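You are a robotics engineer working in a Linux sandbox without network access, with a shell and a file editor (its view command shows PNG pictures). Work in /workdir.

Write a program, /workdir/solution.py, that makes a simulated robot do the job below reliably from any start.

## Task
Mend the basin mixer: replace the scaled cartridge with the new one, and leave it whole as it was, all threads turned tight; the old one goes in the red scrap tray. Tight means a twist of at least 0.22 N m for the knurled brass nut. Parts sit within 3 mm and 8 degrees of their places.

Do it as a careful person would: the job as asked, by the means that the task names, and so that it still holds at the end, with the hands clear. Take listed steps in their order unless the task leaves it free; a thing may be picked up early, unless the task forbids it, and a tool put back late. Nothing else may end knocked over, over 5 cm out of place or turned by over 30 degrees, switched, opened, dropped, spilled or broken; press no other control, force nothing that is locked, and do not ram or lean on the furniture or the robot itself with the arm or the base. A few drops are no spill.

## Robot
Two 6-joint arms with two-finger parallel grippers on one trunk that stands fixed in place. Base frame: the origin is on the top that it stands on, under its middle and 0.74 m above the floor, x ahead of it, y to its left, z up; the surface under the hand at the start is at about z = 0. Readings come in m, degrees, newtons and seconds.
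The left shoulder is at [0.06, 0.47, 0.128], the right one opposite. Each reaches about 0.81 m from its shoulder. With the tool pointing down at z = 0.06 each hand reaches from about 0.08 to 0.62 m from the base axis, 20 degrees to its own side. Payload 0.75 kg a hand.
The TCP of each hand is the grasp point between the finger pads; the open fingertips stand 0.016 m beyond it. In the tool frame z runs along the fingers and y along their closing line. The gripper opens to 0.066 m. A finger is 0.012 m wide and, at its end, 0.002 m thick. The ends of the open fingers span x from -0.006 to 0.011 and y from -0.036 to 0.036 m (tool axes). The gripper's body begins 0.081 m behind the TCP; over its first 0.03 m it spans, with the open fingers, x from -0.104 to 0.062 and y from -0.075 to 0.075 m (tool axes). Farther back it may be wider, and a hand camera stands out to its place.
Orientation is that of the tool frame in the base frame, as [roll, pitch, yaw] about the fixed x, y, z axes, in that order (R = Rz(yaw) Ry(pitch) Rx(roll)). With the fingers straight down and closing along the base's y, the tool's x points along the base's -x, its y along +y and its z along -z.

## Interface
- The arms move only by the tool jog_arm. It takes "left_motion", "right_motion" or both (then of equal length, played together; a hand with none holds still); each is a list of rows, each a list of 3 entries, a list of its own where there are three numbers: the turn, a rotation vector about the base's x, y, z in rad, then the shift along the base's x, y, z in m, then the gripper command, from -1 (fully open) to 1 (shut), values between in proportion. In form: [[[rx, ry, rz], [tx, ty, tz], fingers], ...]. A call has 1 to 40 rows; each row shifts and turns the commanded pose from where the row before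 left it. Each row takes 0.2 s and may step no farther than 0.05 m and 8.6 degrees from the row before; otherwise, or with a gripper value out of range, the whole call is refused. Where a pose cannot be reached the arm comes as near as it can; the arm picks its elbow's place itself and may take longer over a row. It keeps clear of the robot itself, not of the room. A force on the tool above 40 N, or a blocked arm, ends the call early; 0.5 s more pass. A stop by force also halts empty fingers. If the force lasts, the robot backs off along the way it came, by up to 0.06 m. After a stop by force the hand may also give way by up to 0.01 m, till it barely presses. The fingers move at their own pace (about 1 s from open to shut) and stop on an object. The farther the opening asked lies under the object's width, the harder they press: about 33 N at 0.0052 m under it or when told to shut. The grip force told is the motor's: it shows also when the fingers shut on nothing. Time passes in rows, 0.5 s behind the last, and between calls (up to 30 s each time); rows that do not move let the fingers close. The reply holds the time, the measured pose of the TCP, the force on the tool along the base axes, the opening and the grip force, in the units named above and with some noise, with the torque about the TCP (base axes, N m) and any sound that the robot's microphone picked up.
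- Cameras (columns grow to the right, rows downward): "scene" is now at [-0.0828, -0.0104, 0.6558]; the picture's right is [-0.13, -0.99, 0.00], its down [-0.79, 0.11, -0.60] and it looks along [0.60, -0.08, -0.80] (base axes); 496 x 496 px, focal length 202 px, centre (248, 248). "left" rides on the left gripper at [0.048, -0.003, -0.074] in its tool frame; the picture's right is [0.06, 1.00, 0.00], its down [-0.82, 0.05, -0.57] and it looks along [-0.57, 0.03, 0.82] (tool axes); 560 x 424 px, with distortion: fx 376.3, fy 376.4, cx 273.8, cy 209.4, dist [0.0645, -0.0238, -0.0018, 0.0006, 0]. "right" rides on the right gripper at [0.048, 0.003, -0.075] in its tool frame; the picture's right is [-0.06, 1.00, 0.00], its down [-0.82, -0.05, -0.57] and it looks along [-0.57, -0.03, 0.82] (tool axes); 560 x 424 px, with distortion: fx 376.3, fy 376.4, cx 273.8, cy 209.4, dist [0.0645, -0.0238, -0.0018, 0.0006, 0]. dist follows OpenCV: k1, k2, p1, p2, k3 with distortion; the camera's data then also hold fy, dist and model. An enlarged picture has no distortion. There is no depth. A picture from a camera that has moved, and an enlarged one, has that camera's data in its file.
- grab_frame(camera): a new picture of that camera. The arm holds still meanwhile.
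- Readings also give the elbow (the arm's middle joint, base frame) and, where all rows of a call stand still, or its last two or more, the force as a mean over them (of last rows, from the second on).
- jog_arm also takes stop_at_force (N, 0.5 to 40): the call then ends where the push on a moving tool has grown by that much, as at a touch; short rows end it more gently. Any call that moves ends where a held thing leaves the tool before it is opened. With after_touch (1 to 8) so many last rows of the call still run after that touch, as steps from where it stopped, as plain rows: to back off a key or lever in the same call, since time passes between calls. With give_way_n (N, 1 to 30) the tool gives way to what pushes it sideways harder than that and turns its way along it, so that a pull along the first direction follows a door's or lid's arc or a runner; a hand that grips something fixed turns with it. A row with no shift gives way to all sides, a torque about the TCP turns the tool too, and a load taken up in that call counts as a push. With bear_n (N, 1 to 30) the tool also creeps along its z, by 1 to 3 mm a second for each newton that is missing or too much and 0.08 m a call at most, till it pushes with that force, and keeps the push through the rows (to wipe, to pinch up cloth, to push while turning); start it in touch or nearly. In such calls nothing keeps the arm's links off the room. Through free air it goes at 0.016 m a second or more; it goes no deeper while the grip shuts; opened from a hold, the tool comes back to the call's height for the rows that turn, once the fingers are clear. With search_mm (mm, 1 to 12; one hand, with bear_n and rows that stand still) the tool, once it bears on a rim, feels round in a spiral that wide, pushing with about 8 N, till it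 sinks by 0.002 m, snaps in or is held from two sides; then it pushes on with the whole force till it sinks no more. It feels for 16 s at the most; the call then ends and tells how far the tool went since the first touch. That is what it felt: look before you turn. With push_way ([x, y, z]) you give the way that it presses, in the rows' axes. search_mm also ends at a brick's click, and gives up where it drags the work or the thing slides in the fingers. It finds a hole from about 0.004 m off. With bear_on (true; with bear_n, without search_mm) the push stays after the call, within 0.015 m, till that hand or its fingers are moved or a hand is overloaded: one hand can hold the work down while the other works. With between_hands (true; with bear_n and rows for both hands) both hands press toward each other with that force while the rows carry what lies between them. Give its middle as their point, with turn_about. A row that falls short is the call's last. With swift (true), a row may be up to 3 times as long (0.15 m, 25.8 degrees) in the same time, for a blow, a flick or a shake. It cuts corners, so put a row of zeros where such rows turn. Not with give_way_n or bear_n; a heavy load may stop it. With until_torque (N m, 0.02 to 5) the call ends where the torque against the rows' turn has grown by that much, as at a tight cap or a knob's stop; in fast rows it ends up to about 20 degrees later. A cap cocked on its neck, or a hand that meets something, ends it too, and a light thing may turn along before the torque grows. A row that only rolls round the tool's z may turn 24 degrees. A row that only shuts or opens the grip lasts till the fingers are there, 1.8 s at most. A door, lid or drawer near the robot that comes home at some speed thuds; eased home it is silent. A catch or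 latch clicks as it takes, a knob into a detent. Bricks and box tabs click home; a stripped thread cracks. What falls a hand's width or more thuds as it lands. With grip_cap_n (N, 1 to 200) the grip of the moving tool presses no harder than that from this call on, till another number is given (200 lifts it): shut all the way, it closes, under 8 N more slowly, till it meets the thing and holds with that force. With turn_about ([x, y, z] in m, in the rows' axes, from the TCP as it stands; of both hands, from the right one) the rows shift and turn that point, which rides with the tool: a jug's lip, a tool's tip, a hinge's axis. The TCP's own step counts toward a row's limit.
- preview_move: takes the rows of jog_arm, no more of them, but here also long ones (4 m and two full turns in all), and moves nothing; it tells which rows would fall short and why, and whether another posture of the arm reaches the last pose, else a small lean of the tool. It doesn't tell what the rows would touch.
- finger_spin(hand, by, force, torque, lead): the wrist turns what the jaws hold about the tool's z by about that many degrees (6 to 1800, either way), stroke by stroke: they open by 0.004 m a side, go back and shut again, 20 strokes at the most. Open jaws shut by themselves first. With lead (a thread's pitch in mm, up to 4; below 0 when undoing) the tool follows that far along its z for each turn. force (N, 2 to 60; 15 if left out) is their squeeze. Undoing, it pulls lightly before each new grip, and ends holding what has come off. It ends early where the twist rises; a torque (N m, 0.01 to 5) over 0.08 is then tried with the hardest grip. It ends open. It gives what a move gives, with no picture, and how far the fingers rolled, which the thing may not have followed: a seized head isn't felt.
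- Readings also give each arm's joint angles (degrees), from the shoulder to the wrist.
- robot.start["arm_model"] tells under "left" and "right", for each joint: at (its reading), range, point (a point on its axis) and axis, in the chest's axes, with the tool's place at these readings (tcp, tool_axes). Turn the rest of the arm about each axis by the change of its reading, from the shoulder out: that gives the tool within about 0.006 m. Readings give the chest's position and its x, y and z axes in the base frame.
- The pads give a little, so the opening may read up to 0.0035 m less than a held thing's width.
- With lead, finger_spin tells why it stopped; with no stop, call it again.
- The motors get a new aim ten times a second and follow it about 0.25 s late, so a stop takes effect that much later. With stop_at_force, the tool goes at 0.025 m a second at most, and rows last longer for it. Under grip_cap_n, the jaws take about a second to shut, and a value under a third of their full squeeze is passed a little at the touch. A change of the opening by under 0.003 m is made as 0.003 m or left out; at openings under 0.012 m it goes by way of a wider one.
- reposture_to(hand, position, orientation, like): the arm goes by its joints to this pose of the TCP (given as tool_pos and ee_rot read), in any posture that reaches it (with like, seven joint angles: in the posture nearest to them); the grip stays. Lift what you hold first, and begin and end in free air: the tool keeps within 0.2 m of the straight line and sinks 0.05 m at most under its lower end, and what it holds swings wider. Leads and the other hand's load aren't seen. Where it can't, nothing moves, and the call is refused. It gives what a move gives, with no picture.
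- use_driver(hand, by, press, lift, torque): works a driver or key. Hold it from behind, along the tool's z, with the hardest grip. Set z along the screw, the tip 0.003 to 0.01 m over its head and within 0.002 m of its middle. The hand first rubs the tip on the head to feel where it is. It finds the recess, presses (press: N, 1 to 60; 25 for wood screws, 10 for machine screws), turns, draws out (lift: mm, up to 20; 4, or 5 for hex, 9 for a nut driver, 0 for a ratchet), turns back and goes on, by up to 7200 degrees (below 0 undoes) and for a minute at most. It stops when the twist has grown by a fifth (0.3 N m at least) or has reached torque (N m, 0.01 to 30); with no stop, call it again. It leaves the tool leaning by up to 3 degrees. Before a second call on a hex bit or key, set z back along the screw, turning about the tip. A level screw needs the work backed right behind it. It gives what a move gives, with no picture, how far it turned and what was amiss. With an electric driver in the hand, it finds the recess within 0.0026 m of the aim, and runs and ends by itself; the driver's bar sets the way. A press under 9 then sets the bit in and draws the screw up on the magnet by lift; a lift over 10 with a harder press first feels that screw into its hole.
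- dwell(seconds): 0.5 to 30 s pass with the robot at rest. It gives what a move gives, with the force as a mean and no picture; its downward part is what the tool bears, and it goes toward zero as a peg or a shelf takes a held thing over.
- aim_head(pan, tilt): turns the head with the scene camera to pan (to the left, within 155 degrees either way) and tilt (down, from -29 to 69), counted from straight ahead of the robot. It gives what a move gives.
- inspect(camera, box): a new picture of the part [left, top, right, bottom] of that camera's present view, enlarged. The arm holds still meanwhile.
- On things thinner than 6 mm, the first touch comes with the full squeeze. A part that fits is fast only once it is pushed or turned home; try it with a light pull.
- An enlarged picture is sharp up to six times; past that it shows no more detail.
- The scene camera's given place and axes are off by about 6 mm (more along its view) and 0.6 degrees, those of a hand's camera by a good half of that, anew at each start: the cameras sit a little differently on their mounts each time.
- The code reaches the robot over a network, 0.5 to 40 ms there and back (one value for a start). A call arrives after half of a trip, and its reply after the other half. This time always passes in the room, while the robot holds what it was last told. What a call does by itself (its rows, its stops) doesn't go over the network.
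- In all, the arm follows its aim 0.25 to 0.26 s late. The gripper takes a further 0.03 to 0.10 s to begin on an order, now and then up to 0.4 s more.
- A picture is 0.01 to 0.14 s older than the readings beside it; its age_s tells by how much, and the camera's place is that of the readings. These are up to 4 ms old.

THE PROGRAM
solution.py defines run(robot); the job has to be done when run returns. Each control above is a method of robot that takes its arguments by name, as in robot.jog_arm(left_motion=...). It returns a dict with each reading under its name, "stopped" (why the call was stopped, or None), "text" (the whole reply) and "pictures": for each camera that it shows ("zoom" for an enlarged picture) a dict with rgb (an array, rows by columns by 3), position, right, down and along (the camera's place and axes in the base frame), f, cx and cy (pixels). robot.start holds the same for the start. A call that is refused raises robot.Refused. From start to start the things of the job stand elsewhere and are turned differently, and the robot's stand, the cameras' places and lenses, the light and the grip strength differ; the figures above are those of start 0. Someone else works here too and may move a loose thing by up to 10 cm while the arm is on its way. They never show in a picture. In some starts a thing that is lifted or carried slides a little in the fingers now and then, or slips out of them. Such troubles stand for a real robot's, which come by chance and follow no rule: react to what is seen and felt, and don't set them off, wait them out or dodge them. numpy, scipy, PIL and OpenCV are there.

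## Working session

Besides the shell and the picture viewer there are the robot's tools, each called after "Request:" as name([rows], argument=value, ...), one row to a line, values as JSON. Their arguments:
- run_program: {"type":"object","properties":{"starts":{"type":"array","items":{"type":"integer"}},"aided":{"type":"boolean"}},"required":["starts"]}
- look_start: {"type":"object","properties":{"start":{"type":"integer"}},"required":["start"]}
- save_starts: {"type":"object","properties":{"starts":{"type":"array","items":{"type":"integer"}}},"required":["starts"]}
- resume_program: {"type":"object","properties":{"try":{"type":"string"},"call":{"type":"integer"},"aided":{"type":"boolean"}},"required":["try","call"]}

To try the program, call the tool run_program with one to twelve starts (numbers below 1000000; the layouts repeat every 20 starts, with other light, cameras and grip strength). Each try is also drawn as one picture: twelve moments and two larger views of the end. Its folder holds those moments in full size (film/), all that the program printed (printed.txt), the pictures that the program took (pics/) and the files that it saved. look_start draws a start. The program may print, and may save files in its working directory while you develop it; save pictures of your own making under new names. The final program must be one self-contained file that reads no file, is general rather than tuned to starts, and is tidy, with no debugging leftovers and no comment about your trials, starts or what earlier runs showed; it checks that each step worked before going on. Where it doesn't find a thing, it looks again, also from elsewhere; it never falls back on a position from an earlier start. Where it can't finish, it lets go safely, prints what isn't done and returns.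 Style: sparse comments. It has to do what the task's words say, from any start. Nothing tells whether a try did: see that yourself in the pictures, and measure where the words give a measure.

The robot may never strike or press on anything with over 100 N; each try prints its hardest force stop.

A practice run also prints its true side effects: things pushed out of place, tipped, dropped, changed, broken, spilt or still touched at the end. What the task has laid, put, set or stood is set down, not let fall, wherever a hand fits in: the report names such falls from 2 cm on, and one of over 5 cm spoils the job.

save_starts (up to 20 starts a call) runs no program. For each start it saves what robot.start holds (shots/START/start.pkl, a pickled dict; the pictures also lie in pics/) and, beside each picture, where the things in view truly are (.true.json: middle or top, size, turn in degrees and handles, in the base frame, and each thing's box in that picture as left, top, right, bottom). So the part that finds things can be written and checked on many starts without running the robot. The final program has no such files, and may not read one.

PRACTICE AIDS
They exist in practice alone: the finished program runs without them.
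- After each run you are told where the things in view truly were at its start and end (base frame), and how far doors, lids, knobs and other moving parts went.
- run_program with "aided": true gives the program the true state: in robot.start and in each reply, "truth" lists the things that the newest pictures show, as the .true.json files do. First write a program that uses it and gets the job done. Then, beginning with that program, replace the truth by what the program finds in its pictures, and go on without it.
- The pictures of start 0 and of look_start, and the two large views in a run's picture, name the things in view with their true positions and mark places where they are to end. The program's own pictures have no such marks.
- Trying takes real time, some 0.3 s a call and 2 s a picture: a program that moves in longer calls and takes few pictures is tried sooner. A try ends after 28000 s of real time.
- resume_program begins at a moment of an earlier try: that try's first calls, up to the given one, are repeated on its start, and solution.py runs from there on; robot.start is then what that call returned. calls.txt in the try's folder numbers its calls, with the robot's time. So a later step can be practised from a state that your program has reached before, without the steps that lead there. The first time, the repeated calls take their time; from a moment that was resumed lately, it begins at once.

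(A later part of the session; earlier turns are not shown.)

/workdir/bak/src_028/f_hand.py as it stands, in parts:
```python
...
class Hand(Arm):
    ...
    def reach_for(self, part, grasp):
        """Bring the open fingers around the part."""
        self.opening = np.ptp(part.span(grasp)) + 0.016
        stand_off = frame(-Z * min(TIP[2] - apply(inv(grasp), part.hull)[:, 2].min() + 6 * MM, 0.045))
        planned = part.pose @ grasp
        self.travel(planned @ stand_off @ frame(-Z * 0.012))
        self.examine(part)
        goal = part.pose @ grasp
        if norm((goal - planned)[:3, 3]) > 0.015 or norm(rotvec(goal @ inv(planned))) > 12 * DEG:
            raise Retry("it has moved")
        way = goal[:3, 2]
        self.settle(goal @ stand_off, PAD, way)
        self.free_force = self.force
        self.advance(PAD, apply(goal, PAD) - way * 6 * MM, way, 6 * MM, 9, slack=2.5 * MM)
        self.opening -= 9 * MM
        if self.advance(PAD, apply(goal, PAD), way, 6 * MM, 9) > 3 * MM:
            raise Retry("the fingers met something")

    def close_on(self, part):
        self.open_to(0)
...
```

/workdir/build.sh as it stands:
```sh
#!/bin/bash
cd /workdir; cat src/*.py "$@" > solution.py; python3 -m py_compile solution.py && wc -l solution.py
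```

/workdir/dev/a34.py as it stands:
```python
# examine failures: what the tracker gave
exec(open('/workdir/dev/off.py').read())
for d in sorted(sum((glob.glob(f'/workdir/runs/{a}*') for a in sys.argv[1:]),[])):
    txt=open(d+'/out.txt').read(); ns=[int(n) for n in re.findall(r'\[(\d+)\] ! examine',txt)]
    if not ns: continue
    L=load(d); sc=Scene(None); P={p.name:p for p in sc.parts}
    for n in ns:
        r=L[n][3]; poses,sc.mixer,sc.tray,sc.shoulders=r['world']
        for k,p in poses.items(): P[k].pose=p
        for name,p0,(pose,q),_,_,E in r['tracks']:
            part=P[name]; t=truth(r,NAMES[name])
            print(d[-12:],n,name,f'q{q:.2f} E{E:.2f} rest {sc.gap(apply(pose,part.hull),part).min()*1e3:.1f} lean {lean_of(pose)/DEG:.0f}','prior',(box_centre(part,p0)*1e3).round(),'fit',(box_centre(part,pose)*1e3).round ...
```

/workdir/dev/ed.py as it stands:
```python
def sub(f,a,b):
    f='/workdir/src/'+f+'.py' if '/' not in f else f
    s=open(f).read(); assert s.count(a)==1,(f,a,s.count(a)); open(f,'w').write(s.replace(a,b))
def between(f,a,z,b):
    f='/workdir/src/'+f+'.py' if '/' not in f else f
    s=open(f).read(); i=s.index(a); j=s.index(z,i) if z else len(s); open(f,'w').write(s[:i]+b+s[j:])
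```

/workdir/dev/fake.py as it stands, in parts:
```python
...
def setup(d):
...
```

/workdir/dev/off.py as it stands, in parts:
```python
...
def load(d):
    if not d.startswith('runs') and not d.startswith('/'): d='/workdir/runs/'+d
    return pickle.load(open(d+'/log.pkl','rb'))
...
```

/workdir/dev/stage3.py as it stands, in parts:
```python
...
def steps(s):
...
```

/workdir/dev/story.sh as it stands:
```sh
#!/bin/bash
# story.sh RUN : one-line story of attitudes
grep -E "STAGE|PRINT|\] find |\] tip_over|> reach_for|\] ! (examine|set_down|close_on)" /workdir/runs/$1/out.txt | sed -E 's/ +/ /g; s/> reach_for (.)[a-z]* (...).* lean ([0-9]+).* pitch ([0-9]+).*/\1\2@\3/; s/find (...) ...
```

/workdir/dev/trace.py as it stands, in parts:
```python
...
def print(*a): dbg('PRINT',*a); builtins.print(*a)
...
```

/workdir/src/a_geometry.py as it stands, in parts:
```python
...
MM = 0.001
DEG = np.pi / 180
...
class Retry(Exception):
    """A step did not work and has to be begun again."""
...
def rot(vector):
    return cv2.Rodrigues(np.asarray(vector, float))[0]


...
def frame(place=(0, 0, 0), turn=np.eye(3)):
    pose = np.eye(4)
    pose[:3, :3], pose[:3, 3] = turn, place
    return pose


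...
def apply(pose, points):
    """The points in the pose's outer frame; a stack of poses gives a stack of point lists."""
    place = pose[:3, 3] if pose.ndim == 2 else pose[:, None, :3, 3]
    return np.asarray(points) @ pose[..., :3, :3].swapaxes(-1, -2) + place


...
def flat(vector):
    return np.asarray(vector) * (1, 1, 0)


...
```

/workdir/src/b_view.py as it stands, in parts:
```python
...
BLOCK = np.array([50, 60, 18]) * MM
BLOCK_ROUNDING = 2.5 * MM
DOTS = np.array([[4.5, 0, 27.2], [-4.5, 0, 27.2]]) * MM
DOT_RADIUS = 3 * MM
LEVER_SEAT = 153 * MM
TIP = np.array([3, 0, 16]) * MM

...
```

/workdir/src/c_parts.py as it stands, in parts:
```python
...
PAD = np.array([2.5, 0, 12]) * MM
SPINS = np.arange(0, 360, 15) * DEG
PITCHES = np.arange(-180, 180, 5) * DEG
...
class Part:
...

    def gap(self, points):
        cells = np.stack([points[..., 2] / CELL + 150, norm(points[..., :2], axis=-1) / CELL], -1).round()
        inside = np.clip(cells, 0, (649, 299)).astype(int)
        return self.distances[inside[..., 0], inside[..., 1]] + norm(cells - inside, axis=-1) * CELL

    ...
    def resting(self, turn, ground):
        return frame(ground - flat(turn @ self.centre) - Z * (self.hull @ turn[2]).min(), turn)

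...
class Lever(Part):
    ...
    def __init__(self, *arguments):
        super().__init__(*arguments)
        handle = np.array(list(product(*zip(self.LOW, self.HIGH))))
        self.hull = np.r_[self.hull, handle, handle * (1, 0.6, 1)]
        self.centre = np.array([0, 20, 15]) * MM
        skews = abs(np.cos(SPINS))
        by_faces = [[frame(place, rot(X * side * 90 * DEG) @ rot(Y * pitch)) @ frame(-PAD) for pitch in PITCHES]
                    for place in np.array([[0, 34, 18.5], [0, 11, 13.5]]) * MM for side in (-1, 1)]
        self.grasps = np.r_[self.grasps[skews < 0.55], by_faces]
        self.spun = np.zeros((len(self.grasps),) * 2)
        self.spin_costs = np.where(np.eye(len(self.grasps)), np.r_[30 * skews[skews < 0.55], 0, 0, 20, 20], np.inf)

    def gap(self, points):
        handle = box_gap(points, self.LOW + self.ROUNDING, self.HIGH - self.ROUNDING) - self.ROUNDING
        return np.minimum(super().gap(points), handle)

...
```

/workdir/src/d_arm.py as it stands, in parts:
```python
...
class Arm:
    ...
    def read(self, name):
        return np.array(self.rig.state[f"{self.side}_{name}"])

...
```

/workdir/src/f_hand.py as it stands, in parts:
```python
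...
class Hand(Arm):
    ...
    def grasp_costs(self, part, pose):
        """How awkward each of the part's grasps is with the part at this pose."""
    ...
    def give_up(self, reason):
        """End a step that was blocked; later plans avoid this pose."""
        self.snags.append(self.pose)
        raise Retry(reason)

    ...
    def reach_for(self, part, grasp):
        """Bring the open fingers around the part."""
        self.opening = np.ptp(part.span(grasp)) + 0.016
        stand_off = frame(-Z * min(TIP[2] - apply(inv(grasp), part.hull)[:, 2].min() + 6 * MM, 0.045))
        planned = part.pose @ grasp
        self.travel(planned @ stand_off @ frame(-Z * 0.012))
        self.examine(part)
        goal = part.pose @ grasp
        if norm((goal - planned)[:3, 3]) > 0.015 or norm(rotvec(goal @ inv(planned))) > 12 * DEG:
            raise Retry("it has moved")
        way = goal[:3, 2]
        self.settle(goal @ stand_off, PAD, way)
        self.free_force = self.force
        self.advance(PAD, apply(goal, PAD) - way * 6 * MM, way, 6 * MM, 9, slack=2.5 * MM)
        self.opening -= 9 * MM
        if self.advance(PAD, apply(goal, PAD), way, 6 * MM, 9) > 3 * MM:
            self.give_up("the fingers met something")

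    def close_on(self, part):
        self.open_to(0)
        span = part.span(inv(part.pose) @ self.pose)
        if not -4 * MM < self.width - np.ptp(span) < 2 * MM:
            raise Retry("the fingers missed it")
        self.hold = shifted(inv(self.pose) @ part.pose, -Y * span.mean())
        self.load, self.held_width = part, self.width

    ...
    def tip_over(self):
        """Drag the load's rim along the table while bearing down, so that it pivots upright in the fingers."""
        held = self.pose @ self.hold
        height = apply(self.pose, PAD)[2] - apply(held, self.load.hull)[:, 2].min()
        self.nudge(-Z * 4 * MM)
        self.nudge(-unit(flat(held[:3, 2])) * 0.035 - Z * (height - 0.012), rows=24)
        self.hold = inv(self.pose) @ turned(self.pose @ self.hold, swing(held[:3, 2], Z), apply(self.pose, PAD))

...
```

Request:
run_program(starts=[243,261,266,270,274], aided=true)

```text
start 243: the program ran to its end; ended at 1328 s after 887 calls; force stops 0; side effects: none; picture: runs/030_start243/film.png
truly, at the start (base frame, m): new cartridge middle [0.166, -0.062, 0.035], turned 51.0 degrees; chrome cover middle [0.305, 0.1, 0.138], turned -90.0 degrees; mixer lever middle [0.305, 0.134, 0.167], turned -90.0 degrees; red scrap tray top [0.354, -0.111, 0.004], turned -179.0 degrees; red scrap tray middle [0.354, -0.111, 0.014], turned -179.0 degrees; mixer leaflet middle [0.627, 0.039, 0.133], turned -108.0 degrees
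truly, at the end (base frame, m): new cartridge middle [0.166, -0.062, 0.035], turned 51.0 degrees; chrome cover middle [0.251, 0.295, 0.014], turned -3.0 degrees; knurled brass nut middle [0.305, 0.1, 0.134], turned -67.0 degrees; mixer lever middle [0.245, 0.24, 0.014], turned 160.0 degrees; scaled cartridge middle [0.305, 0.1, 0.137], turned -90.0 degrees; red scrap tray top [0.354, -0.111, 0.004], turned -179.0 degrees; red scrap tray middle [0.354, -0.111, 0.014], turned -179.0 degrees; mixer leaflet middle [0.627, 0.039, 0.133], turned -108.0 degrees
The mixer is mended.

start 261: the program ran to its end; ended at 1429 s after 907 calls; force stops 1, the hardest at 41 N; side effects: none; picture: runs/030_start261/film.png
truly, at the start (base frame, m): new cartridge middle [0.224, -0.046, 0.035], turned -108.0 degrees; chrome cover middle [0.255, 0.1, 0.138], turned -90.0 degrees; mixer lever middle [0.255, 0.134, 0.167], turned -90.0 degrees; red scrap tray top [0.317, -0.141, 0.004], turned 6.0 degrees; red scrap tray middle [0.317, -0.141, 0.014], turned 6.0 degrees; mixer leaflet middle [0.595, 0.071, 0.133], turned -72.0 degrees
truly, at the end (base frame, m): new cartridge middle [0.224, -0.046, 0.035], turned -108.0 degrees; chrome cover middle [0.162, 0.231, 0.014], turned 86.0 degrees; knurled brass nut middle [0.255, 0.1, 0.134], turned 74.0 degrees; mixer lever middle [0.244, 0.322, 0.014], turned 26.0 degrees; scaled cartridge middle [0.255, 0.1, 0.137], turned -90.0 degrees; red scrap tray top [0.317, -0.141, 0.004], turned 6.0 degrees; red scrap tray middle [0.317, -0.141, 0.014], turned 6.0 degrees; mixer leaflet middle [0.595, 0.071, 0.133], turned -72.0 degrees
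The nut: it slipped out of the fingers; trying again.
The mixer is mended.

start 266: the program ran to its end; ended at 1423 s after 924 calls; force stops 0; side effects: none; picture: runs/030_start266/film.png
truly, at the start (base frame, m): new cartridge middle [0.242, -0.127, 0.035], turned 173.0 degrees; chrome cover middle [0.255, 0.05, 0.138], turned -90.0 degrees; mixer lever middle [0.255, 0.084, 0.167], turned -90.0 degrees; red scrap tray top [0.127, -0.015, 0.004], turned 94.0 degrees; mixer leaflet middle [0.516, -0.078, 0.133], turned -109.0 degrees; red scrap tray middle [0.127, -0.015, 0.014], turned 94.0 degrees
truly, at the end (base frame, m): new cartridge middle [0.242, -0.127, 0.035], turned 173.0 degrees; chrome cover middle [0.22, 0.244, 0.014], turned -152.0 degrees; knurled brass nut middle [0.255, 0.05, 0.134], turned -150.0 degrees; mixer lever middle [0.13, 0.223, 0.01], turned 120.0 degrees; scaled cartridge middle [0.255, 0.05, 0.137], turned -90.0 degrees; red scrap tray top [0.127, -0.015, 0.004], turned 94.0 degrees; red scrap tray middle [0.127, -0.015, 0.014], turned 94.0 degrees; mixer leaflet middle [0.516, -0.078, 0.133], turned -109.0 degrees
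The lever: it is not where it was; trying again.
The mixer is mended.

start 270: the program ran to its end; ended at 1187 s after 285 calls; force stops 0; side effects: none; picture: runs/030_start270/film.png
truly, at the start (base frame, m): new cartridge middle [0.324, 0.224, 0.035], turned -108.0 degrees; chrome cover middle [0.255, 0.15, 0.138], turned -90.0 degrees; mixer lever middle [0.255, 0.185, 0.167], turned -90.0 degrees; red scrap tray top [0.354, 0.002, 0.004], turned -115.0 degrees
truly, at the end (base frame, m): new cartridge middle [0.326, 0.209, 0.035], turned -86.0 degrees; chrome cover middle [0.255, 0.15, 0.138], turned -90.0 degrees; mixer lever middle [0.262, 0.259, 0.013], turned -39.0 degrees; scaled cartridge middle [0.255, 0.15, 0.137], turned -90.0 degrees; red scrap tray top [0.354, 0.002, 0.004], turned -115.0 degrees
The lever: it is out of reach; trying again.
The lever: it is out of reach; trying again.
The lever: it is out of reach; trying again.
The lever: it is out of reach; trying again.
The lever: it is out of reach; trying again.
The lever: it is out of reach; trying again.
The lever: it is out of reach; trying again.
The lever: it is out of reach; trying again.
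The lever: it is out of reach; trying again.
The lever: it is out of reach; trying again.
The lever: it is out of reach; trying again.
The lever: it is out of reach; trying again.
The lever: it is out of reach; trying again.
The lever: it is out of reach; trying again.
Stopped: too many mishaps with the lever. Not done: right; off; flip; right; hook; fit; off; off; flip; right; hook; fit.

start 274: the program ran to its end; ended at 1612 s after 1009 calls; force stops 0; side effects: none; picture: runs/030_start274/film.png
truly, at the start (base frame, m): new cartridge middle [0.416, -0.12, 0.035], turned 13.0 degrees; chrome cover middle [0.305, 0.0, 0.138], turned -90.0 degrees; mixer lever middle [0.305, 0.034, 0.167], turned -90.0 degrees; red scrap tray top [0.277, -0.188, 0.004], turned -106.0 degrees; red scrap tray middle [0.277, -0.188, 0.014], turned -106.0 degrees; mixer leaflet middle [0.609, -0.002, 0.133], turned -87.0 degrees
truly, at the end (base frame, m): new cartridge middle [0.416, -0.12, 0.035], turned 13.0 degrees; chrome cover middle [0.219, 0.146, 0.014], turned -150.0 degrees; knurled brass nut middle [0.305, 0.0, 0.134], turned -119.0 degrees; mixer lever middle [0.215, 0.241, 0.014], turned -27.0 degrees; scaled cartridge middle [0.305, 0.0, 0.137], turned -90.0 degrees; red scrap tray top [0.277, -0.188, 0.004], turned -106.0 degrees; red scrap tray middle [0.277, -0.188, 0.014], turned -106.0 degrees; mixer leaflet middle [0.609, -0.002, 0.133], turned -87.0 degrees
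The lever: it is not where it was; trying again.
The mixer is mended.
```

```bash
cd /workdir; for s in 243 261 266 270 274; do echo == $s; dev/story.sh 030_start$s | cut -c1-1000; echo; grep "STOP" runs/030_start$s/out.txt | sed 's/  */ /g' | cut -c1-120; done
```

```text
== 243
50:F0/0 50:llev@0 90:#flip lever 90:llev@179 133:#failed it slipped out of the  139:F90/90 139:#done 139:#flip lever 139:#failed it is out of reach 142:F90/90 142:#done 142:#flip lever 142:#failed it is out of reach 145:F90/90 145:#done 145:llev@90 192:lcov@0 235:#flip cover 235:lcov@179 281:tip(-2. -3.8 10.2) 288:F90/90 288:#done 288:#flip cover 288:lcov@89 340:F90/90 340:#done 340:#flip cover 340:lcov@89 392:F178/180 392:#done 392:lcov@178 431:tip( 1.5 -1.9 5.5) 438:F0/0 438:#hook cover 438:lcov@0 479:F1/0 479:#done 479:lcov@1 520:lnut@0 605:#flip nut 605:lnut@179 647:tip( 5.2 2.1 10.4) 655:F178/180 655:#done 655:lnut@178 686:tip(-0.4 8.5 4.8) 693:F0/0 693:#hook nut 693:lnut@0 747:F53/53 747:#done 747:lnut@53 806:lnut@0 887:PRINT The mixer is mended. 

[133] STOP stopped in row 16 (left hand): the held thing left the tool; the commanded pose is now the measured one
== 261
50:F0/0 50:llev@0 88:#flip lever 88:llev@179 123:#failed the arm was stopped 151:F177/178 151:#done 151:llev@177 193:tip(-4.6 0.6 12.4) 200:F1/0 200:lcov@0 237:#flip cover 237:lcov@179 281:tip( 1.9 7.3 10.1) 288:F89/90 288:#done 288:#flip cover 288:lcov@90 330:F89/90 330:#done 330:#flip cover 330:lcov@90 380:F178 380:#done 380:lcov@178 422:tip(-4.7 -2.1 5.4) 429:F0/0 429:#hook cover 429:lcov@0 472:F0/0 472:#done 472:lcov@0 514:lnut@0 585:#flip nut 585:lnut@179 624:tip(3.9 1.9 7.6) 632:F177 632:#done 632:lnut@177 653:it slipped out of the fingers 658:F178/180 658:lnut@178 702:tip(4.3 2.9 6.1) 710:F0/0 710:#hook nut 710:lnut@0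 763:F53/53 763:#done 763:lnut@53 823:lnut@0 907:PRINT The mixer is mended. 

[123] STOP stopped in row 23 (left hand): the force on the tool passed its limit at 41 N (the readings are from after th
[653] STOP stopped in row 8 (left hand): the held thing left the tool; the commanded pose is now the measured one
== 266
53:F0/0 53:llev@0 90:#flip lever 90:llev@179 142:tip(12.2 2.5 29.5) 150:F89/90 150:#done 150:#flip lever 150:#failed it is out of reach 153:F89/90 153:#done 153:#flip lever 153:#failed it is out of reach 156:F89/90 156:#done 156:llev@89 195:! examine  195:it is not where it was 201:F13/12 201:lcov@0 248:#flip cover 248:lcov@180 287:tip(-5.4 0.5 11.4) 294:F88/90 294:#done 294:#flip cover 294:lcov@92 341:F178/180 341:#done 341:lcov@178 380:tip(-4. -1.6 5.3) 387:F0/0 387:#hook cover 387:lcov@0 431:F42/40 431:#done 431:lcov@42 493:lcov@0 540:lnut@0 619:#flip nut 619:lnut@179 667:tip(-7.4 2.9 8.9) 674:F179 674:#done 674:lnut@179 715:tip(-4.7 -1.2 6.3) 723:F0/0 723:#hook nut 723:lnut@0 773:F50/51 773:#done 773:lnut@50 829:lnut@0 924:PRINT The mixer is mended. 

== 270
54:F0/0 54:llev@0 92:#flip lever 92:llev@179 132:#failed it slipped out of the  139:F1/0 139:#done 139:#flip lever 139:llev@178 180:#failed it slipped out of the  188:F176/178 188:#done 188:it is out of reach 194:F172/178 194:it is out of reach 202:F173/178 202:it is out of reach 209:F173/178 209:it is out of reach 217:F172/178 217:it is out of reach 224:F174/178 224:it is out of reach 231:F172/178 231:it is out of reach 238:F172/178 238:it is out of reach 245:F173/178 245:it is out of reach 252:F172/178 252:it is out of reach 260:F172/178 260:it is out of reach 267:F172/178 267:it is out of reach 275:F171/178 275:it is out of reach 282:F172/178 282:it is out of reach 282:PRINT Stopped: too many mishap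 

[132] STOP stopped in row 13 (left hand): the held thing left the tool; the commanded pose is now the measured one
[180] STOP stopped in row 16 (left hand): the held thing left the tool; the commanded pose is now the measured one
== 274
53:F0/0 53:llev@0 88:#flip lever 88:llev@179 132:tip(-6.2 -0.2 12. ) 139:F89/90 139:#done 139:#flip lever 139:#failed it is out of reach 142:F89/90 142:#done 142:#flip lever 142:#failed it is out of reach 145:F89/90 145:#done 145:llev@89 187:! examine  187:it is not where it was 192:F1/0 192:lcov@0 239:#flip cover 239:lcov@179 279:tip(-0.5 12.8 26.3) 287:F89/90 287:#done 287:#flip cover 287:lcov@90 336:F177/180 336:#done 336:lcov@177 372:tip(-2.8 -7.7 20.2) 381:F178/180 381:lcov@178 424:tip( 1.7 -3.6 4.9) 433:F0/0 433:#hook cover 433:lcov@0 437:! examine  437:#failed it is not where it was 445:F3/0 445:#done 445:rcov@3 487:rcov@1 532:lcov@0 592:lcov@0 637:lnut@0 709:#flip nut 709:lnut@179 752:tip( 2.5 -2.5 7.2) 761:F178/180 761:#done 761:lnut@178 794:tip( 1.9 -1.5 5.2) 801:F0/0 801:#hook nut 801:lnut@0 856:F54/54 856:#done 856:lnut@54 926:lnut@0 1009:PRINT The mixer is mended. 
```

```bash
cd /workdir; cp -r src bak/src_030; cat dev/slips.py; python3 dev/slips.py 020 023 026 027 030 | cut -c1-200; python3 - <<'EOF'
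import pickle
L=pickle.load(open('/workdir/runs/030_start270/log.pkl','rb')); print(L[0][3]['arm_model']['left']['range'])
EOF
cat > dev/fake3.py <<'EOF'
# where around the mixer has a fallen part no grasp at all?
import sys; sys.argv[0]='x'
exec(open('/workdir/dev/fake.py').read())
D=sorted(glob.glob('runs/01[78]_*')); rng=np.random.default_rng(int(sys.argv[1])); R=[]
for i in map(int,sys.argv[2:]):
    r,job=setup(D[i]); S=list(job.steps())
    for n,st in S[:4]: st()
    for part,lean in ((job.lever,0),(job.lever,180),(job.lever,90),(job.cover,0),(job.cover,180),(job.nut,0),(job.new,0),(job.new,90)):
        old=part.pose; bad=0
        for k in range(60):
            part.pose=None
            while 1:
                at=flat(job.scene.mixer[:3,3])+flat(rng.normal(size=3))*.09
                p=part.resting(rot(Z*rng.uniform(0,7))@rot(Y*lean*DEG)@rot(Z*rng.uniform(0,7)*part.round),at)
                if job.scene.gap(np.r_[apply(p,part.hull),[apply(p,part.centre)]]+Z*.002).min()>0: break
            part.pose=p; ok=any(np.isfinite(h.grasp_costs(part,p)).any() for h in job.hands); bad+=not ok
            R.append((i,part.name,lean,p,ok,job.scene.mixer))
        part.pose=old; print(i,part.name,lean,bad,'/60',end=' | ')
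    print()
pickle.dump(R,open(f'/tmp/reach{sys.argv[1]}.pkl','wb'))
EOF
(OMP_NUM_THREADS=1 timeout 500 python3 -u dev/fake3.py 1 0 10 > /tmp/f1.txt 2>&1 &  OMP_NUM_THREADS=1 timeout 500 python3 -u dev/fake3.py 2 6 14 > /tmp/f2.txt 2>&1; wait); cat /tmp/f1.txt /tmp/f2.txt
```

```text
exec(open('/workdir/dev/off.py').read())
for d in [d for a in sys.argv[1:] for d in sorted(glob.glob(f'/workdir/runs/{a}*'))]:
    txt=open(d+'/out.txt').read()
    if 'slipped' not in txt: continue
    L=load(d)
    for m in re.finditer(r'\[(\d+)\] (?:PRINT The (.*): it slipped|STAGE failed it slipped)',txt):
        n=int(m[1]); _,name,kw,r=L[n]; side=list(kw)[0][:-7]; rows=kw[side+'_motion']; k=re.search(r'row (\d+)',str(r['stopped'])); k=int(k[1]) if k else len(rows)
        prev=[x[3] for x in L[:n] if 'clock' in x[3] and side+'_gripper_width' in x[3]][-1]
        c=[int(x) for x in re.findall(r'\[(\d+)\] close_on',txt) if int(x)<n][-1]
        f=re.search(r'\] find .*?TRUE (.*?) yaw',txt[m.end():])
        print(d[-3:],n,m[2],f'row {k}/{len(rows)} v={norm(rows[k-1][1])*1e3:.0f} w={norm(rows[k-1][0])/DEG:.0f}','width',prev[side+'_gripper_width'],r[side+'_gripper_width'],'grip',prev[side+'_grasp_force'],'t',round(r['clock']-L[c][3]['clock'],1),'z',r[side+'_tool_pos'][2],f and re.sub(' +',' ',f[1]))
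124 524 old cartridge row 6/8 v=25 w=0 width 0.0236 0.0 grip 33.4 t 8.0 z 0.1075 c=[197.6 -88.9 18. ] foot=-0.005 tilt=90
125 532 old cartridge row 7/8 v=25 w=0 width 0.0235 0.0 grip 32.1 t 8.4 z 0.1121 c=[ 468.7 -168.9 35. ] foot=0.0 tilt=0
127 80 lever row 7/14 v=21 w=0 width 0.0361 0.0 grip 33.0 t 8.8 z 0.1843 c=[125.2 228.5 13. ] foot=-0.003 tilt=178
127 192 nut row 2/2 v=4 w=0 width 0.0467 0.0209 grip 32.6 t 11.1 z 0.1927 c=[306.3 105.7 139. ] foot=0.13 tilt=0
127 221 nut row 7/19 v=0 w=16 width 0.0469 0.0 grip 33.0 t 2.2 z 0.151 c=[306.3 105.7 139. ] foot=0.13 tilt=0
127 621 old cartridge row 5/9 v=7 w=0 width 0.0236 0.0 grip 33.4 t 8.3 z 0.1085 c=[308.5 -70.3 35. ] foot=0.0 tilt=0
129 627 old cartridge row 7/9 v=25 w=0 width 0.0235 0.0 grip 33.6 t 7.2 z 0.109 c=[ 217.6 -146. 18. ] foot=-0.007 tilt=90
220 76 lever row 9/22 v=25 w=0 width 0.037 0.0 grip 33.2 t 9.1 z 0.2174 c=[148.9 166. 14. ] foot=0.0 tilt=0
222 385 nut row 6/15 v=28 w=6 width 0.0464 0.0008 grip 32.8 t 6.9 z 0.1189 c=[176.3 60.5 9. ] foot=0.0 tilt=0
222 409 nut row 11/15 v=6 w=0 width 0.0467 0.0 grip 33.0 t 8.8 z 0.205 c=[196.2 79.5 9. ] foot=0.0 tilt=0
227 78 lever row 19/19 v=4 w=0 width 0.0372 0.0238 grip 32.8 t 11.7 z 0.0516 c=[205.6 153.1 14. ] foot=0.0 tilt=0
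227 199 nut row 1/1 v=0 w=0 width 0.0468 0.0184 grip 0.1 t 25.7 z 0.0485 c=[326.7 303.2 9. ] foot=0.0 tilt=0
228 201 nut row 2/2 v=4 w=0 width 0.0475 0.0121 grip 1.1 t 8.6 z 0.1717 c=[154.2 151.5 139. ] foot=0.13 tilt=0
230 81 lever row 1/1 v=0 w=0 width 0.0342 0.0 grip 1.1 t 13.0 z 0.0465 c=[102.8 248. 14. ] foot=0.0 tilt=0
230 518 lever row 6/15 v=29 w=1 width 0.0371 0.0 grip 27.9 t 6.4 z 0.1132 c=[ 99.8 242. 14. ] foot=0.0 tilt=0
254 597 nut row 5/37 v=0 w=0 width 0.0462 0.0 grip 31.6 t 18.3 z 0.1736 c=[292.4 -16. 157. ] foot=0.129 tilt=54
257 225 None row 6/40 v=0 w=0 width 0.037 0.0 grip 32.4 t 7.5 z 0.0514 c=[185. 297.8 14. ] foot=0.0 tilt=0
257 538 nut row 1/2 v=3 w=0 width 0.0479 0.0076 grip 0.1 t 9.9 z 0.1779 c=[310.4 106.7 139. ] foot=0.13 tilt=0
243 133 None row 16/24 v=3 w=0 width 0.0363 0.0 grip 32.7 t 31.2 z 0.0479 c=[176.9 322.2 15. ] foot=-0.01 tilt=90
261 653 nut row 8/40 v=1 w=0 width 0.0464 0.0099 grip 32.7 t 8.2 z 0.1512 c=[104.2 156.1 9. ] foot=0.0 tilt=180
270 132 None row 13/24 v=3 w=0 width 0.0371 0.0 grip 33.2 t 33.5 z 0.0549 c=[236.1 317.2 14. ] foot=0.0 tilt=0
270 180 None row 16/24 v=4 w=0 width 0.0371 0.0 grip 32.8 t 30.2 z 0.0421 c=[262.1 252.2 13. ] foot=-0.003 tilt=178
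[[-175.0, 175.0], [-104.0, 70.0], [0.0, 0.0], [2.0, 178.0], [-175.0, 175.0], [-105.0, 126.0], [-175.0, 175.0]]
0 lever 0 2 /60 | 0 lever 180 1 /60 | 0 lever 90 6 /60 | 0 cover 0 0 /60 | 0 cover 180 0 /60 | 0 nut 0 1 /60 | 0 new cartridge 0 0 /60 | 0 new cartridge 90 2 /60 | 
10 lever 0 3 /60 | 10 lever 180 5 /60 | 10 lever 90 7 /60 | 10 cover 0 0 /60 | 10 cover 180 0 /60 | 10 nut 0 2 /60 | 10 new cartridge 0 1 /60 | 10 new cartridge 90 3 /60 | 
6 lever 0 3 /60 | 6 lever 180 1 /60 | 6 lever 90 7 /60 | 6 cover 0 0 /60 | 6 cover 180 0 /60 | 6 nut 0 0 /60 | 6 new cartridge 0 0 /60 | 6 new cartridge 90 2 /60 | 
14 lever 0 4 /60 | 14 lever 180 3 /60 | 14 lever 90 12 /60 | 14 cover 0 0 /60 | 14 cover 180 0 /60 | 14 nut 0 0 /60 | 14 new cartridge 0 0 /60 | 14 new cartridge 90 1 /60 | 
```

```bash
cd /workdir && cat > /tmp/e.py <<'EOF'
exec(open('/workdir/dev/ed.py').read())
between('c_parts','''        skews = abs(np.cos(SPINS))
''','''    def gap(self, points):
        handle''','''        skews = abs(np.cos(SPINS))
        grasps, costs = list(self.grasps[skews < 0.55]), list(30 * skews[skews < 0.55])
        for (y, z, axis, cost), side in product(self.MAKESHIFTS, (-90, 90)):
            place, turn = (Y * y + Z * z) * MM, rot(axis * side * DEG)
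            grasps.append([frame(place, turn @ rot(Y * pitch)) @ frame(-PAD) for pitch in PITCHES])
            costs.append(cost)
        self.grasps, self.spun = np.array(grasps), np.zeros((len(costs), len(costs)))
        self.spin_costs = np.where(np.eye(len(costs)), costs, np.inf)

''')
sub('c_parts','''    ROUNDING = 2.5 * MM
    round = False
''','''    ROUNDING = 2.5 * MM
    # Grasps for a fallen lever: y, z, the axis that turns the closing line away from y, and a cost.
    MAKESHIFTS = (34, 18.5, X, 0), (11, 13.5, X, 20), (62, 18.5, X, 40), (34, 18.5, Z, 40), (62, 18.5, Z, 60)
    round = False
''')
EOF
python3 /tmp/e.py; (OMP_NUM_THREADS=1 timeout 500 python3 -u dev/fake3.py 1 0 10 > /tmp/f1.txt 2>&1 &  OMP_NUM_THREADS=1 timeout 500 python3 -u dev/fake3.py 2 6 14 > /tmp/f2.txt 2>&1; wait); cat /tmp/f1.txt /tmp/f2.txt
```

```text
0 lever 0 0 /60 | 0 lever 180 1 /60 | 0 lever 90 5 /60 | 0 cover 0 0 /60 | 0 cover 180 0 /60 | 0 nut 0 1 /60 | 0 new cartridge 0 0 /60 | 0 new cartridge 90 2 /60 | 
10 lever 0 1 /60 | 10 lever 180 2 /60 | 10 lever 90 5 /60 | 10 cover 0 0 /60 | 10 cover 180 0 /60 | 10 nut 0 2 /60 | 10 new cartridge 0 1 /60 | 10 new cartridge 90 3 /60 | 
6 lever 0 1 /60 | 6 lever 180 0 /60 | 6 lever 90 6 /60 | 6 cover 0 0 /60 | 6 cover 180 0 /60 | 6 nut 0 0 /60 | 6 new cartridge 0 0 /60 | 6 new cartridge 90 2 /60 | 
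14 lever 0 2 /60 | 14 lever 180 1 /60 | 14 lever 90 8 /60 | 14 cover 0 0 /60 | 14 cover 180 0 /60 | 14 nut 0 0 /60 | 14 new cartridge 0 0 /60 | 14 new cartridge 90 1 /60 | 
```

```bash
cd /workdir && cat > /tmp/e.py <<'EOF'
exec(open('/workdir/dev/ed.py').read())
sub('f_hand','''* 0.035 - Z * (height - 0.012), rows=24)''','''* 1.4 * height - Z * (height - 0.012), rows=24)''')
sub('f_hand','''        planned = part.pose @ grasp
''','''        planned = part.pose @ grasp
        self.snags.append(planned)
''')
sub('f_hand','''            self.give_up("the fingers met something")
''','''            raise Retry("the fingers met something")
        self.snags.pop()
''')
sub('f_hand','''            raise Retry("the fingers missed it")''','''            self.give_up("the fingers missed it")''')
sub('f_hand','''"""Bring the open fingers around the part."""''','''"""Bring the open fingers around the part; the grasp counts as a snag until that has worked."""''')
EOF
python3 /tmp/e.py; OMP_NUM_THREADS=1 timeout 300 python3 -u dev/fake.py 0 6 14 | cut -c1-300; ./build.sh dev/harness.py dev/trace.py
```

```text
0 [6, 8] 374 1422 6s L:lev(0.30,0.12)t5r-145 L:cov(0.30,0.10)t0r33 L:nut(0.30,0.10)t0r3 L:old(0.30,0.10)t10r20 L:new(0.22,0.20)t0r75 L:nut(0.13,0.18)t0r1 L:nut(0.30,0.10)t0r-0 L:cov(0.16,0.27)t0r26 L:lev(0.28,0.30)t5r-124
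6 [6, 8] 387 1539 13s L:lev(0.24,0.07)t0r24 L:cov(0.24,0.05)t5r-123 L:nut(0.24,0.05)t5r-93 L:old(0.24,0.05)t5r-35 L:new(0.24,-0.13)t15r20 L:new(0.37,0.12)t0r11 L:nut(0.31,0.21)t5r-87 L:nut(0.24,0.05)t0r0 L:cov(0.22,0.24)t5r-139 L:lev(0.13,0.18)t0r13
14 [6, 8] 371 1358 4s R:lev(0.32,0.01)t5r-30 R:cov(0.32,-0.01)t0r-29 R:nut(0.32,-0.01)t0r0 R:old(0.32,-0.01)t0r15 R:new(0.42,-0.12)t0r-1 R:nut(0.13,-0.24)t0r28 R:nut(0.32,-0.01)t0r0 R:cov(0.19,0.03)t0r-15 R:lev(0.16,-0.12)t5r-20
1785 solution.py
```

Request:
run_program(starts=[292,293,294,295,296,297,298,299,300,301,302,303], aided=true)

```text
start 292: the program ran to its end; ended at 722 s after 588 calls; force stops 0; side effects: none; picture: runs/031_start292/film.png
truly, at the start (base frame, m): new cartridge middle [0.159, -0.109, 0.035], turned -164.0 degrees; chrome cover middle [0.255, 0.05, 0.138], turned -90.0 degrees; mixer lever middle [0.255, 0.084, 0.167], turned -90.0 degrees; red scrap tray top [0.347, -0.141, 0.004], turned -68.0 degrees; red scrap tray middle [0.347, -0.141, 0.014], turned -68.0 degrees; mixer leaflet middle [0.617, -0.06, 0.133], turned -76.0 degrees
truly, at the end (base frame, m): chrome cover middle [0.256, 0.05, 0.138], turned -87.0 degrees; mixer lever middle [0.254, 0.084, 0.167], turned -89.0 degrees; scaled cartridge middle [0.349, -0.141, 0.039], turned -89.0 degrees; red scrap tray top [0.347, -0.141, 0.004], turned -68.0 degrees; red scrap tray middle [0.347, -0.141, 0.014], turned -68.0 degrees
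The mixer is mended.

start 293: the program ran to its end; ended at 823 s after 705 calls; force stops 0; side effects: none; picture: runs/031_start293/film.png
truly, at the start (base frame, m): new cartridge middle [0.198, 0.016, 0.035], turned 28.0 degrees; chrome cover middle [0.305, 0.1, 0.138], turned -90.0 degrees; mixer lever middle [0.305, 0.135, 0.167], turned -90.0 degrees; red scrap tray top [0.446, -0.044, 0.004], turned 67.0 degrees; mixer leaflet middle [0.654, 0.121, 0.133], turned -91.0 degrees
truly, at the end (base frame, m): chrome cover middle [0.304, 0.1, 0.138], turned -89.0 degrees; mixer lever middle [0.303, 0.134, 0.167], turned -87.0 degrees; scaled cartridge middle [0.447, -0.046, 0.039], turned -93.0 degrees; red scrap tray top [0.446, -0.044, 0.004], turned 67.0 degrees
The nut: it slipped out of the fingers; trying again.
The mixer is mended.

start 294: the program ran to its end; ended at 707 s after 608 calls; force stops 0; side effects: none; picture: runs/031_start294/film.png
truly, at the start (base frame, m): new cartridge middle [0.416, -0.12, 0.035], turned 13.0 degrees; chrome cover middle [0.305, 0.0, 0.138], turned -90.0 degrees; mixer lever middle [0.305, 0.034, 0.167], turned -90.0 degrees; red scrap tray top [0.277, -0.188, 0.004], turned -106.0 degrees; red scrap tray middle [0.277, -0.188, 0.014], turned -106.0 degrees; mixer leaflet middle [0.609, -0.002, 0.133], turned -87.0 degrees
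truly, at the end (base frame, m): new cartridge middle [0.305, 0.0, 0.137], turned 12.0 degrees; chrome cover middle [0.305, -0.001, 0.138], turned 94.0 degrees; mixer lever middle [0.306, 0.034, 0.167], turned -91.0 degrees; scaled cartridge middle [0.276, -0.193, 0.039], turned -89.0 degrees; red scrap tray top [0.277, -0.188, 0.004], turned -106.0 degrees; red scrap tray middle [0.277, -0.188, 0.014], turned -106.0 degrees
The cover: it slipped out of the fingers; trying again.
The mixer is mended.

start 295: the program ran to its end; ended at 731 s after 603 calls; force stops 0; side effects: none; picture: runs/031_start295/film.png
truly, at the start (base frame, m): new cartridge middle [0.384, -0.25, 0.035], turned -8.0 degrees; chrome cover middle [0.305, 0.05, 0.138], turned -90.0 degrees; mixer lever middle [0.305, 0.085, 0.167], turned -90.0 degrees; red scrap tray top [0.246, -0.107, 0.004], turned 159.0 degrees; red scrap tray middle [0.246, -0.107, 0.014], turned 159.0 degrees; mixer leaflet middle [0.601, 0.08, 0.133], turned -106.0 degrees
truly, at the end (base frame, m): chrome cover middle [0.305, 0.05, 0.138], turned -93.0 degrees; mixer lever middle [0.305, 0.084, 0.167], turned -89.0 degrees; scaled cartridge middle [0.248, -0.108, 0.039], turned -89.0 degrees; red scrap tray top [0.246, -0.107, 0.004], turned 159.0 degrees
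The mixer is mended.

start 296: the program ran to its end; ended at 717 s after 630 calls; force stops 0; side effects: none; picture: runs/031_start296/film.png
truly, at the start (base frame, m): new cartridge middle [0.214, -0.142, 0.035], turned -88.0 degrees; chrome cover middle [0.255, 0.05, 0.138], turned -90.0 degrees; mixer lever middle [0.255, 0.084, 0.167], turned -90.0 degrees; red scrap tray top [0.341, -0.215, 0.004], turned -80.0 degrees; red scrap tray middle [0.341, -0.215, 0.014], turned -80.0 degrees; mixer leaflet middle [0.573, -0.075, 0.133], turned -81.0 degrees
truly, at the end (base frame, m): chrome cover middle [0.255, 0.049, 0.138], turned -91.0 degrees; mixer lever middle [0.254, 0.084, 0.167], turned -88.0 degrees; scaled cartridge middle [0.341, -0.217, 0.039], turned -92.0 degrees; red scrap tray top [0.341, -0.215, 0.004], turned -80.0 degrees; red scrap tray middle [0.341, -0.215, 0.014], turned -80.0 degrees
The mixer is mended.

start 297: the program ran to its end; ended at 867 s after 681 calls; force stops 0; side effects: none; picture: runs/031_start297/film.png
truly, at the start (base frame, m): new cartridge middle [0.206, -0.017, 0.035], turned 164.0 degrees; chrome cover middle [0.305, 0.1, 0.138], turned -90.0 degrees; mixer lever middle [0.305, 0.134, 0.167], turned -90.0 degrees; red scrap tray top [0.456, -0.106, 0.004], turned 126.0 degrees; mixer leaflet middle [0.533, 0.222, 0.133], turned -102.0 degrees; red scrap tray middle [0.456, -0.106, 0.014], turned 126.0 degrees
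truly, at the end (base frame, m): chrome cover middle [0.306, 0.1, 0.138], turned -111.0 degrees; mixer lever middle [0.304, 0.134, 0.167], turned -89.0 degrees; scaled cartridge middle [0.455, -0.108, 0.039], turned -96.0 degrees; red scrap tray top [0.456, -0.106, 0.004], turned 126.0 degrees; mixer leaflet middle [0.533, 0.222, 0.133], turned -102.0 degrees
The nut: it slipped out of the fingers; trying again.
The mixer is mended.

start 298: the program ran to its end; ended at 747 s after 631 calls; force stops 0; side effects: none; picture: runs/031_start298/film.png
truly, at the start (base frame, m): new cartridge middle [0.468, 0.125, 0.035], turned 82.0 degrees; chrome cover middle [0.305, 0.1, 0.138], turned -90.0 degrees; mixer lever middle [0.305, 0.135, 0.167], turned -90.0 degrees; red scrap tray top [0.25, -0.142, 0.004], turned 101.0 degrees; red scrap tray middle [0.25, -0.142, 0.014], turned 101.0 degrees; mixer leaflet middle [0.651, 0.007, 0.133], turned -93.0 degrees
truly, at the end (base frame, m): new cartridge middle [0.305, 0.1, 0.137], turned 83.0 degrees; chrome cover middle [0.305, 0.101, 0.138], turned -93.0 degrees; mixer lever middle [0.304, 0.134, 0.167], turned -88.0 degrees; scaled cartridge middle [0.25, -0.144, 0.039], turned -93.0 degrees; red scrap tray top [0.25, -0.142, 0.004], turned 101.0 degrees
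The cover: it is not where it was; trying again.
The mixer is mended.

start 299: the program ran to its end; ended at 691 s after 584 calls; force stops 0; side effects: none; picture: runs/031_start299/film.png
truly, at the start (base frame, m): new cartridge middle [0.2, 0.04, 0.035], turned -119.0 degrees; chrome cover middle [0.305, 0.1, 0.138], turned -90.0 degrees; mixer lever middle [0.305, 0.135, 0.167], turned -90.0 degrees; red scrap tray top [0.321, -0.082, 0.004], turned 169.0 degrees; red scrap tray middle [0.321, -0.082, 0.014], turned 169.0 degrees
truly, at the end (base frame, m): chrome cover middle [0.304, 0.1, 0.138], turned -90.0 degrees; mixer lever middle [0.304, 0.134, 0.167], turned -89.0 degrees; scaled cartridge middle [0.321, -0.084, 0.039], turned -91.0 degrees; red scrap tray top [0.321, -0.082, 0.004], turned 169.0 degrees
The nut: it is not where it was; trying again.
The mixer is mended.

start 300: the program ran to its end; ended at 702 s after 620 calls; force stops 0; side effects: none; picture: runs/031_start300/film.png
truly, at the start (base frame, m): new cartridge middle [0.222, 0.197, 0.035], turned 33.0 degrees; chrome cover middle [0.305, 0.1, 0.138], turned -90.0 degrees; mixer lever middle [0.305, 0.135, 0.167], turned -90.0 degrees; red scrap tray top [0.325, -0.084, 0.004], turned 122.0 degrees; mixer leaflet middle [0.592, 0.207, 0.133], turned -75.0 degrees
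truly, at the end (base frame, m): chrome cover middle [0.304, 0.1, 0.138], turned -90.0 degrees; mixer lever middle [0.304, 0.134, 0.167], turned -88.0 degrees; scaled cartridge middle [0.315, -0.069, 0.039], turned -89.0 degrees; red scrap tray top [0.325, -0.084, 0.004], turned 122.0 degrees
The mixer is mended.

start 301: the program ran to its end; ended at 738 s after 653 calls; force stops 0; side effects: none; picture: runs/031_start301/film.png
truly, at the start (base frame, m): new cartridge middle [0.224, -0.046, 0.035], turned -108.0 degrees; chrome cover middle [0.255, 0.1, 0.138], turned -90.0 degrees; mixer lever middle [0.255, 0.135, 0.167], turned -90.0 degrees; red scrap tray top [0.317, -0.141, 0.004], turned 6.0 degrees; mixer leaflet middle [0.595, 0.071, 0.133], turned -72.0 degrees; red scrap tray middle [0.317, -0.141, 0.014], turned 6.0 degrees
truly, at the end (base frame, m): chrome cover middle [0.255, 0.101, 0.138], turned -90.0 degrees; mixer lever middle [0.254, 0.134, 0.167], turned -89.0 degrees; scaled cartridge middle [0.318, -0.142, 0.039], turned -87.0 degrees; red scrap tray top [0.317, -0.141, 0.004], turned 6.0 degrees; red scrap tray middle [0.317, -0.141, 0.014], turned 6.0 degrees
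The mixer is mended.

start 302: the program ran to its end; ended at 751 s after 651 calls; force stops 0; side effects: none; picture: runs/031_start302/film.png
truly, at the start (base frame, m): new cartridge middle [0.141, -0.145, 0.035], turned -60.0 degrees; chrome cover middle [0.305, 0.05, 0.138], turned -90.0 degrees; mixer lever middle [0.305, 0.084, 0.167], turned -90.0 degrees; red scrap tray top [0.37, -0.125, 0.004], turned 111.0 degrees; red scrap tray middle [0.37, -0.125, 0.014], turned 111.0 degrees; mixer leaflet middle [0.605, -0.032, 0.133], turned -79.0 degrees
truly, at the end (base frame, m): chrome cover middle [0.305, 0.05, 0.138], turned -90.0 degrees; mixer lever middle [0.303, 0.084, 0.167], turned -86.0 degrees; scaled cartridge middle [0.367, -0.126, 0.039], turned -90.0 degrees; red scrap tray top [0.37, -0.125, 0.004], turned 111.0 degrees
The cover: it is not where it was; trying again.
The mixer is mended.

start 303: the program ran to its end; ended at 764 s after 647 calls; force stops 0; side effects: none; picture: runs/031_start303/film.png
truly, at the start (base frame, m): new cartridge middle [0.166, -0.062, 0.035], turned 51.0 degrees; chrome cover middle [0.305, 0.1, 0.138], turned -90.0 degrees; mixer lever middle [0.305, 0.134, 0.167], turned -90.0 degrees; red scrap tray top [0.354, -0.111, 0.004], turned -179.0 degrees; red scrap tray middle [0.354, -0.111, 0.014], turned -179.0 degrees; mixer leaflet middle [0.627, 0.039, 0.133], turned -108.0 degrees
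truly, at the end (base frame, m): chrome cover middle [0.305, 0.101, 0.138], turned -89.0 degrees; mixer lever middle [0.305, 0.134, 0.167], turned -89.0 degrees; scaled cartridge middle [0.352, -0.112, 0.039], turned -92.0 degrees; red scrap tray top [0.354, -0.111, 0.004], turned -179.0 degrees
The nut: it is not where it was; trying again.
The mixer is mended.
```

```bash
cd /workdir; cp -r src bak/src_031; cat dev/stat.py; python3 dev/stat.py 031 | cut -c1-260; python3 dev/a34.py 031 | cut -c1-200
```

```text
# stat.py RUNPREFIX : per-run force and accuracy statistics
import sys,glob,re,pickle,numpy as np
for d in sorted(glob.glob(f'/workdir/runs/{sys.argv[1]}*')):
    try: L=open(d+'/out.txt').read().split('\n')
    except OSError: continue
    ph=None; F={}; Q=[]; tq=[]; calls={}; n0=0; pr=[]; ins={}
    for l in L:
        m=re.match(r'\[(\d+)\]',l)
        if not m: continue
        n=int(m[1])
        if '=====' in l: w=l.split('= ')[1].split(); ph=w[0][0]+'.'+w[1][:3]; F.setdefault(ph,[])
        m=re.search(r'F=\[\s*(\S+)\s+(\S+)\s+(\S+)\s*\]',l)
        if m and ph: F[ph].append(float(m[3]))
        m=re.search(r'(examine|feel) q=(\S+)',l)
        if m: Q.append((float(m[2]),n,m[1][0]))
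        m=re.search(r'\] tighten (\S+)',l)
        if m: tq.append(m[1])
        if 'PRINT' in l and 'mended' not in l: pr.append(f'{n}:'+l.split('PRINT ')[1].replace('The ','').replace('; trying again.','')[:60])
        if '> press' in l: pr.append(f'{n}:press')
    g=lambda k,f: f'{f(F[k]):.0f}' if F.get(k) else '-'
    print(d.split('start')[-1],'calls',n,'pull',g('l.lev',min),g('l.nut',min),g('s.old',min),'push',g('f.new',max),g('f.nut',max),g('f.cov',max),g('f.lev',max),'T',*tq,'minq',*[f'{q}{k}@{n}' for q,n,k in sorted(Q)[:2]],'|',*[p for p in pr if 'tray has' not in p or len(sys.argv)<3][:7])
292 calls 588 pull -8 -5 -14 push 11 7 9 19 T 0.44 minq 0.84f@249 0.89e@227 | 561:press
293 calls 705 pull -22 -5 -18 push 13 10 12 23 T 0.43 minq 0.85e@264 0.86f@294 | 210:nut: it slipped out of the fingers 678:press
294 calls 608 pull -20 -7 -21 push 12 8 9 20 T 0.45 minq 0.84f@272 0.9f@319 | 117:cover: it slipped out of the fingers 577:press
295 calls 603 pull -16 -8 -18 push 13 8 10 20 T 0.51 minq 0.85e@530 0.86e@206 | 579:press
296 calls 630 pull -20 -4 -20 push 14 12 11 22 T 0.42 minq 0.86e@263 0.87f@246 | 606:press
297 calls 681 pull -18 -4 -18 push 12 9 12 23 T 0.42 minq 0.86f@302 0.88e@268 | 199:nut: it slipped out of the fingers 650:press
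298 calls 631 pull -20 -8 -19 push 13 10 10 24 T 0.45 minq 0.81f@299 0.84f@245 | 502:cover: it is not where it was 608:press
299 calls 584 pull -21 -3 -19 push 13 12 12 24 T 0.42 minq 0.84e@227 0.88f@261 | 334:nut: it is not where it was 560:press
300 calls 620 pull -22 -5 -14 push 12 10 7 24 T 0.45 minq 0.83e@247 0.86f@282 | 590:press
301 calls 653 pull -8 -4 -17 push 11 11 11 22 T 0.51 minq 0.8e@240 0.83f@272 | 630:press
302 calls 651 pull -15 -5 -16 push 13 9 7 16 T 0.42 minq 0.86e@226 0.88f@252 | 508:cover: it is not where it was 623:press
303 calls 647 pull -20 -6 -15 push 12 12 13 20 T 0.44 minq 0.79f@251 0.83e@224 | 371:nut: it is not where it was 618:press
031_start298 502 cover q0.08 E-0.23 rest -1.8 lean 0 prior [160. 151.  13.] fit [150. 155.  12.] (array([ 65., 180.,  14.]), 0)
031_start298 502 cover q0.14 E-0.15 rest -10.8 lean 8 prior [160. 151.  13.] fit [137. 166.   7.] (array([ 65., 180.,  14.]), 0)
031_start299 334 nut q0.08 E-0.21 rest -1.9 lean 1 prior [131. 122.   8.] fit [143. 123.   7.] (array([164.,  29.,   9.]), 0)
031_start299 334 nut q0.10 E-0.20 rest -4.3 lean 4 prior [131. 122.   8.] fit [143. 121.   6.] (array([164.,  29.,   9.]), 0)
031_start302 508 cover q0.16 E-0.22 rest 0.9 lean 1 prior [190.  92.  14.] fit [181.  92.  15.] (array([132.,  70.,  14.]), 0)
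031_start302 508 cover q0.68 E-0.03 rest -22.4 lean 28 prior [190.  92.  14.] fit [153.  74.   2.] (array([132.,  70.,  14.]), 0)
031_start303 371 nut q0.14 E-0.20 rest 1.0 lean 1 prior [160. 121.   9.] fit [148. 115.  10.] (array([105.,  79.,   9.]), 0)
031_start303 371 nut q0.23 E-0.19 rest -4.0 lean 16 prior [160. 121.   9.] fit [141. 121.  11.] (array([105.,  79.,   9.]), 0)
```

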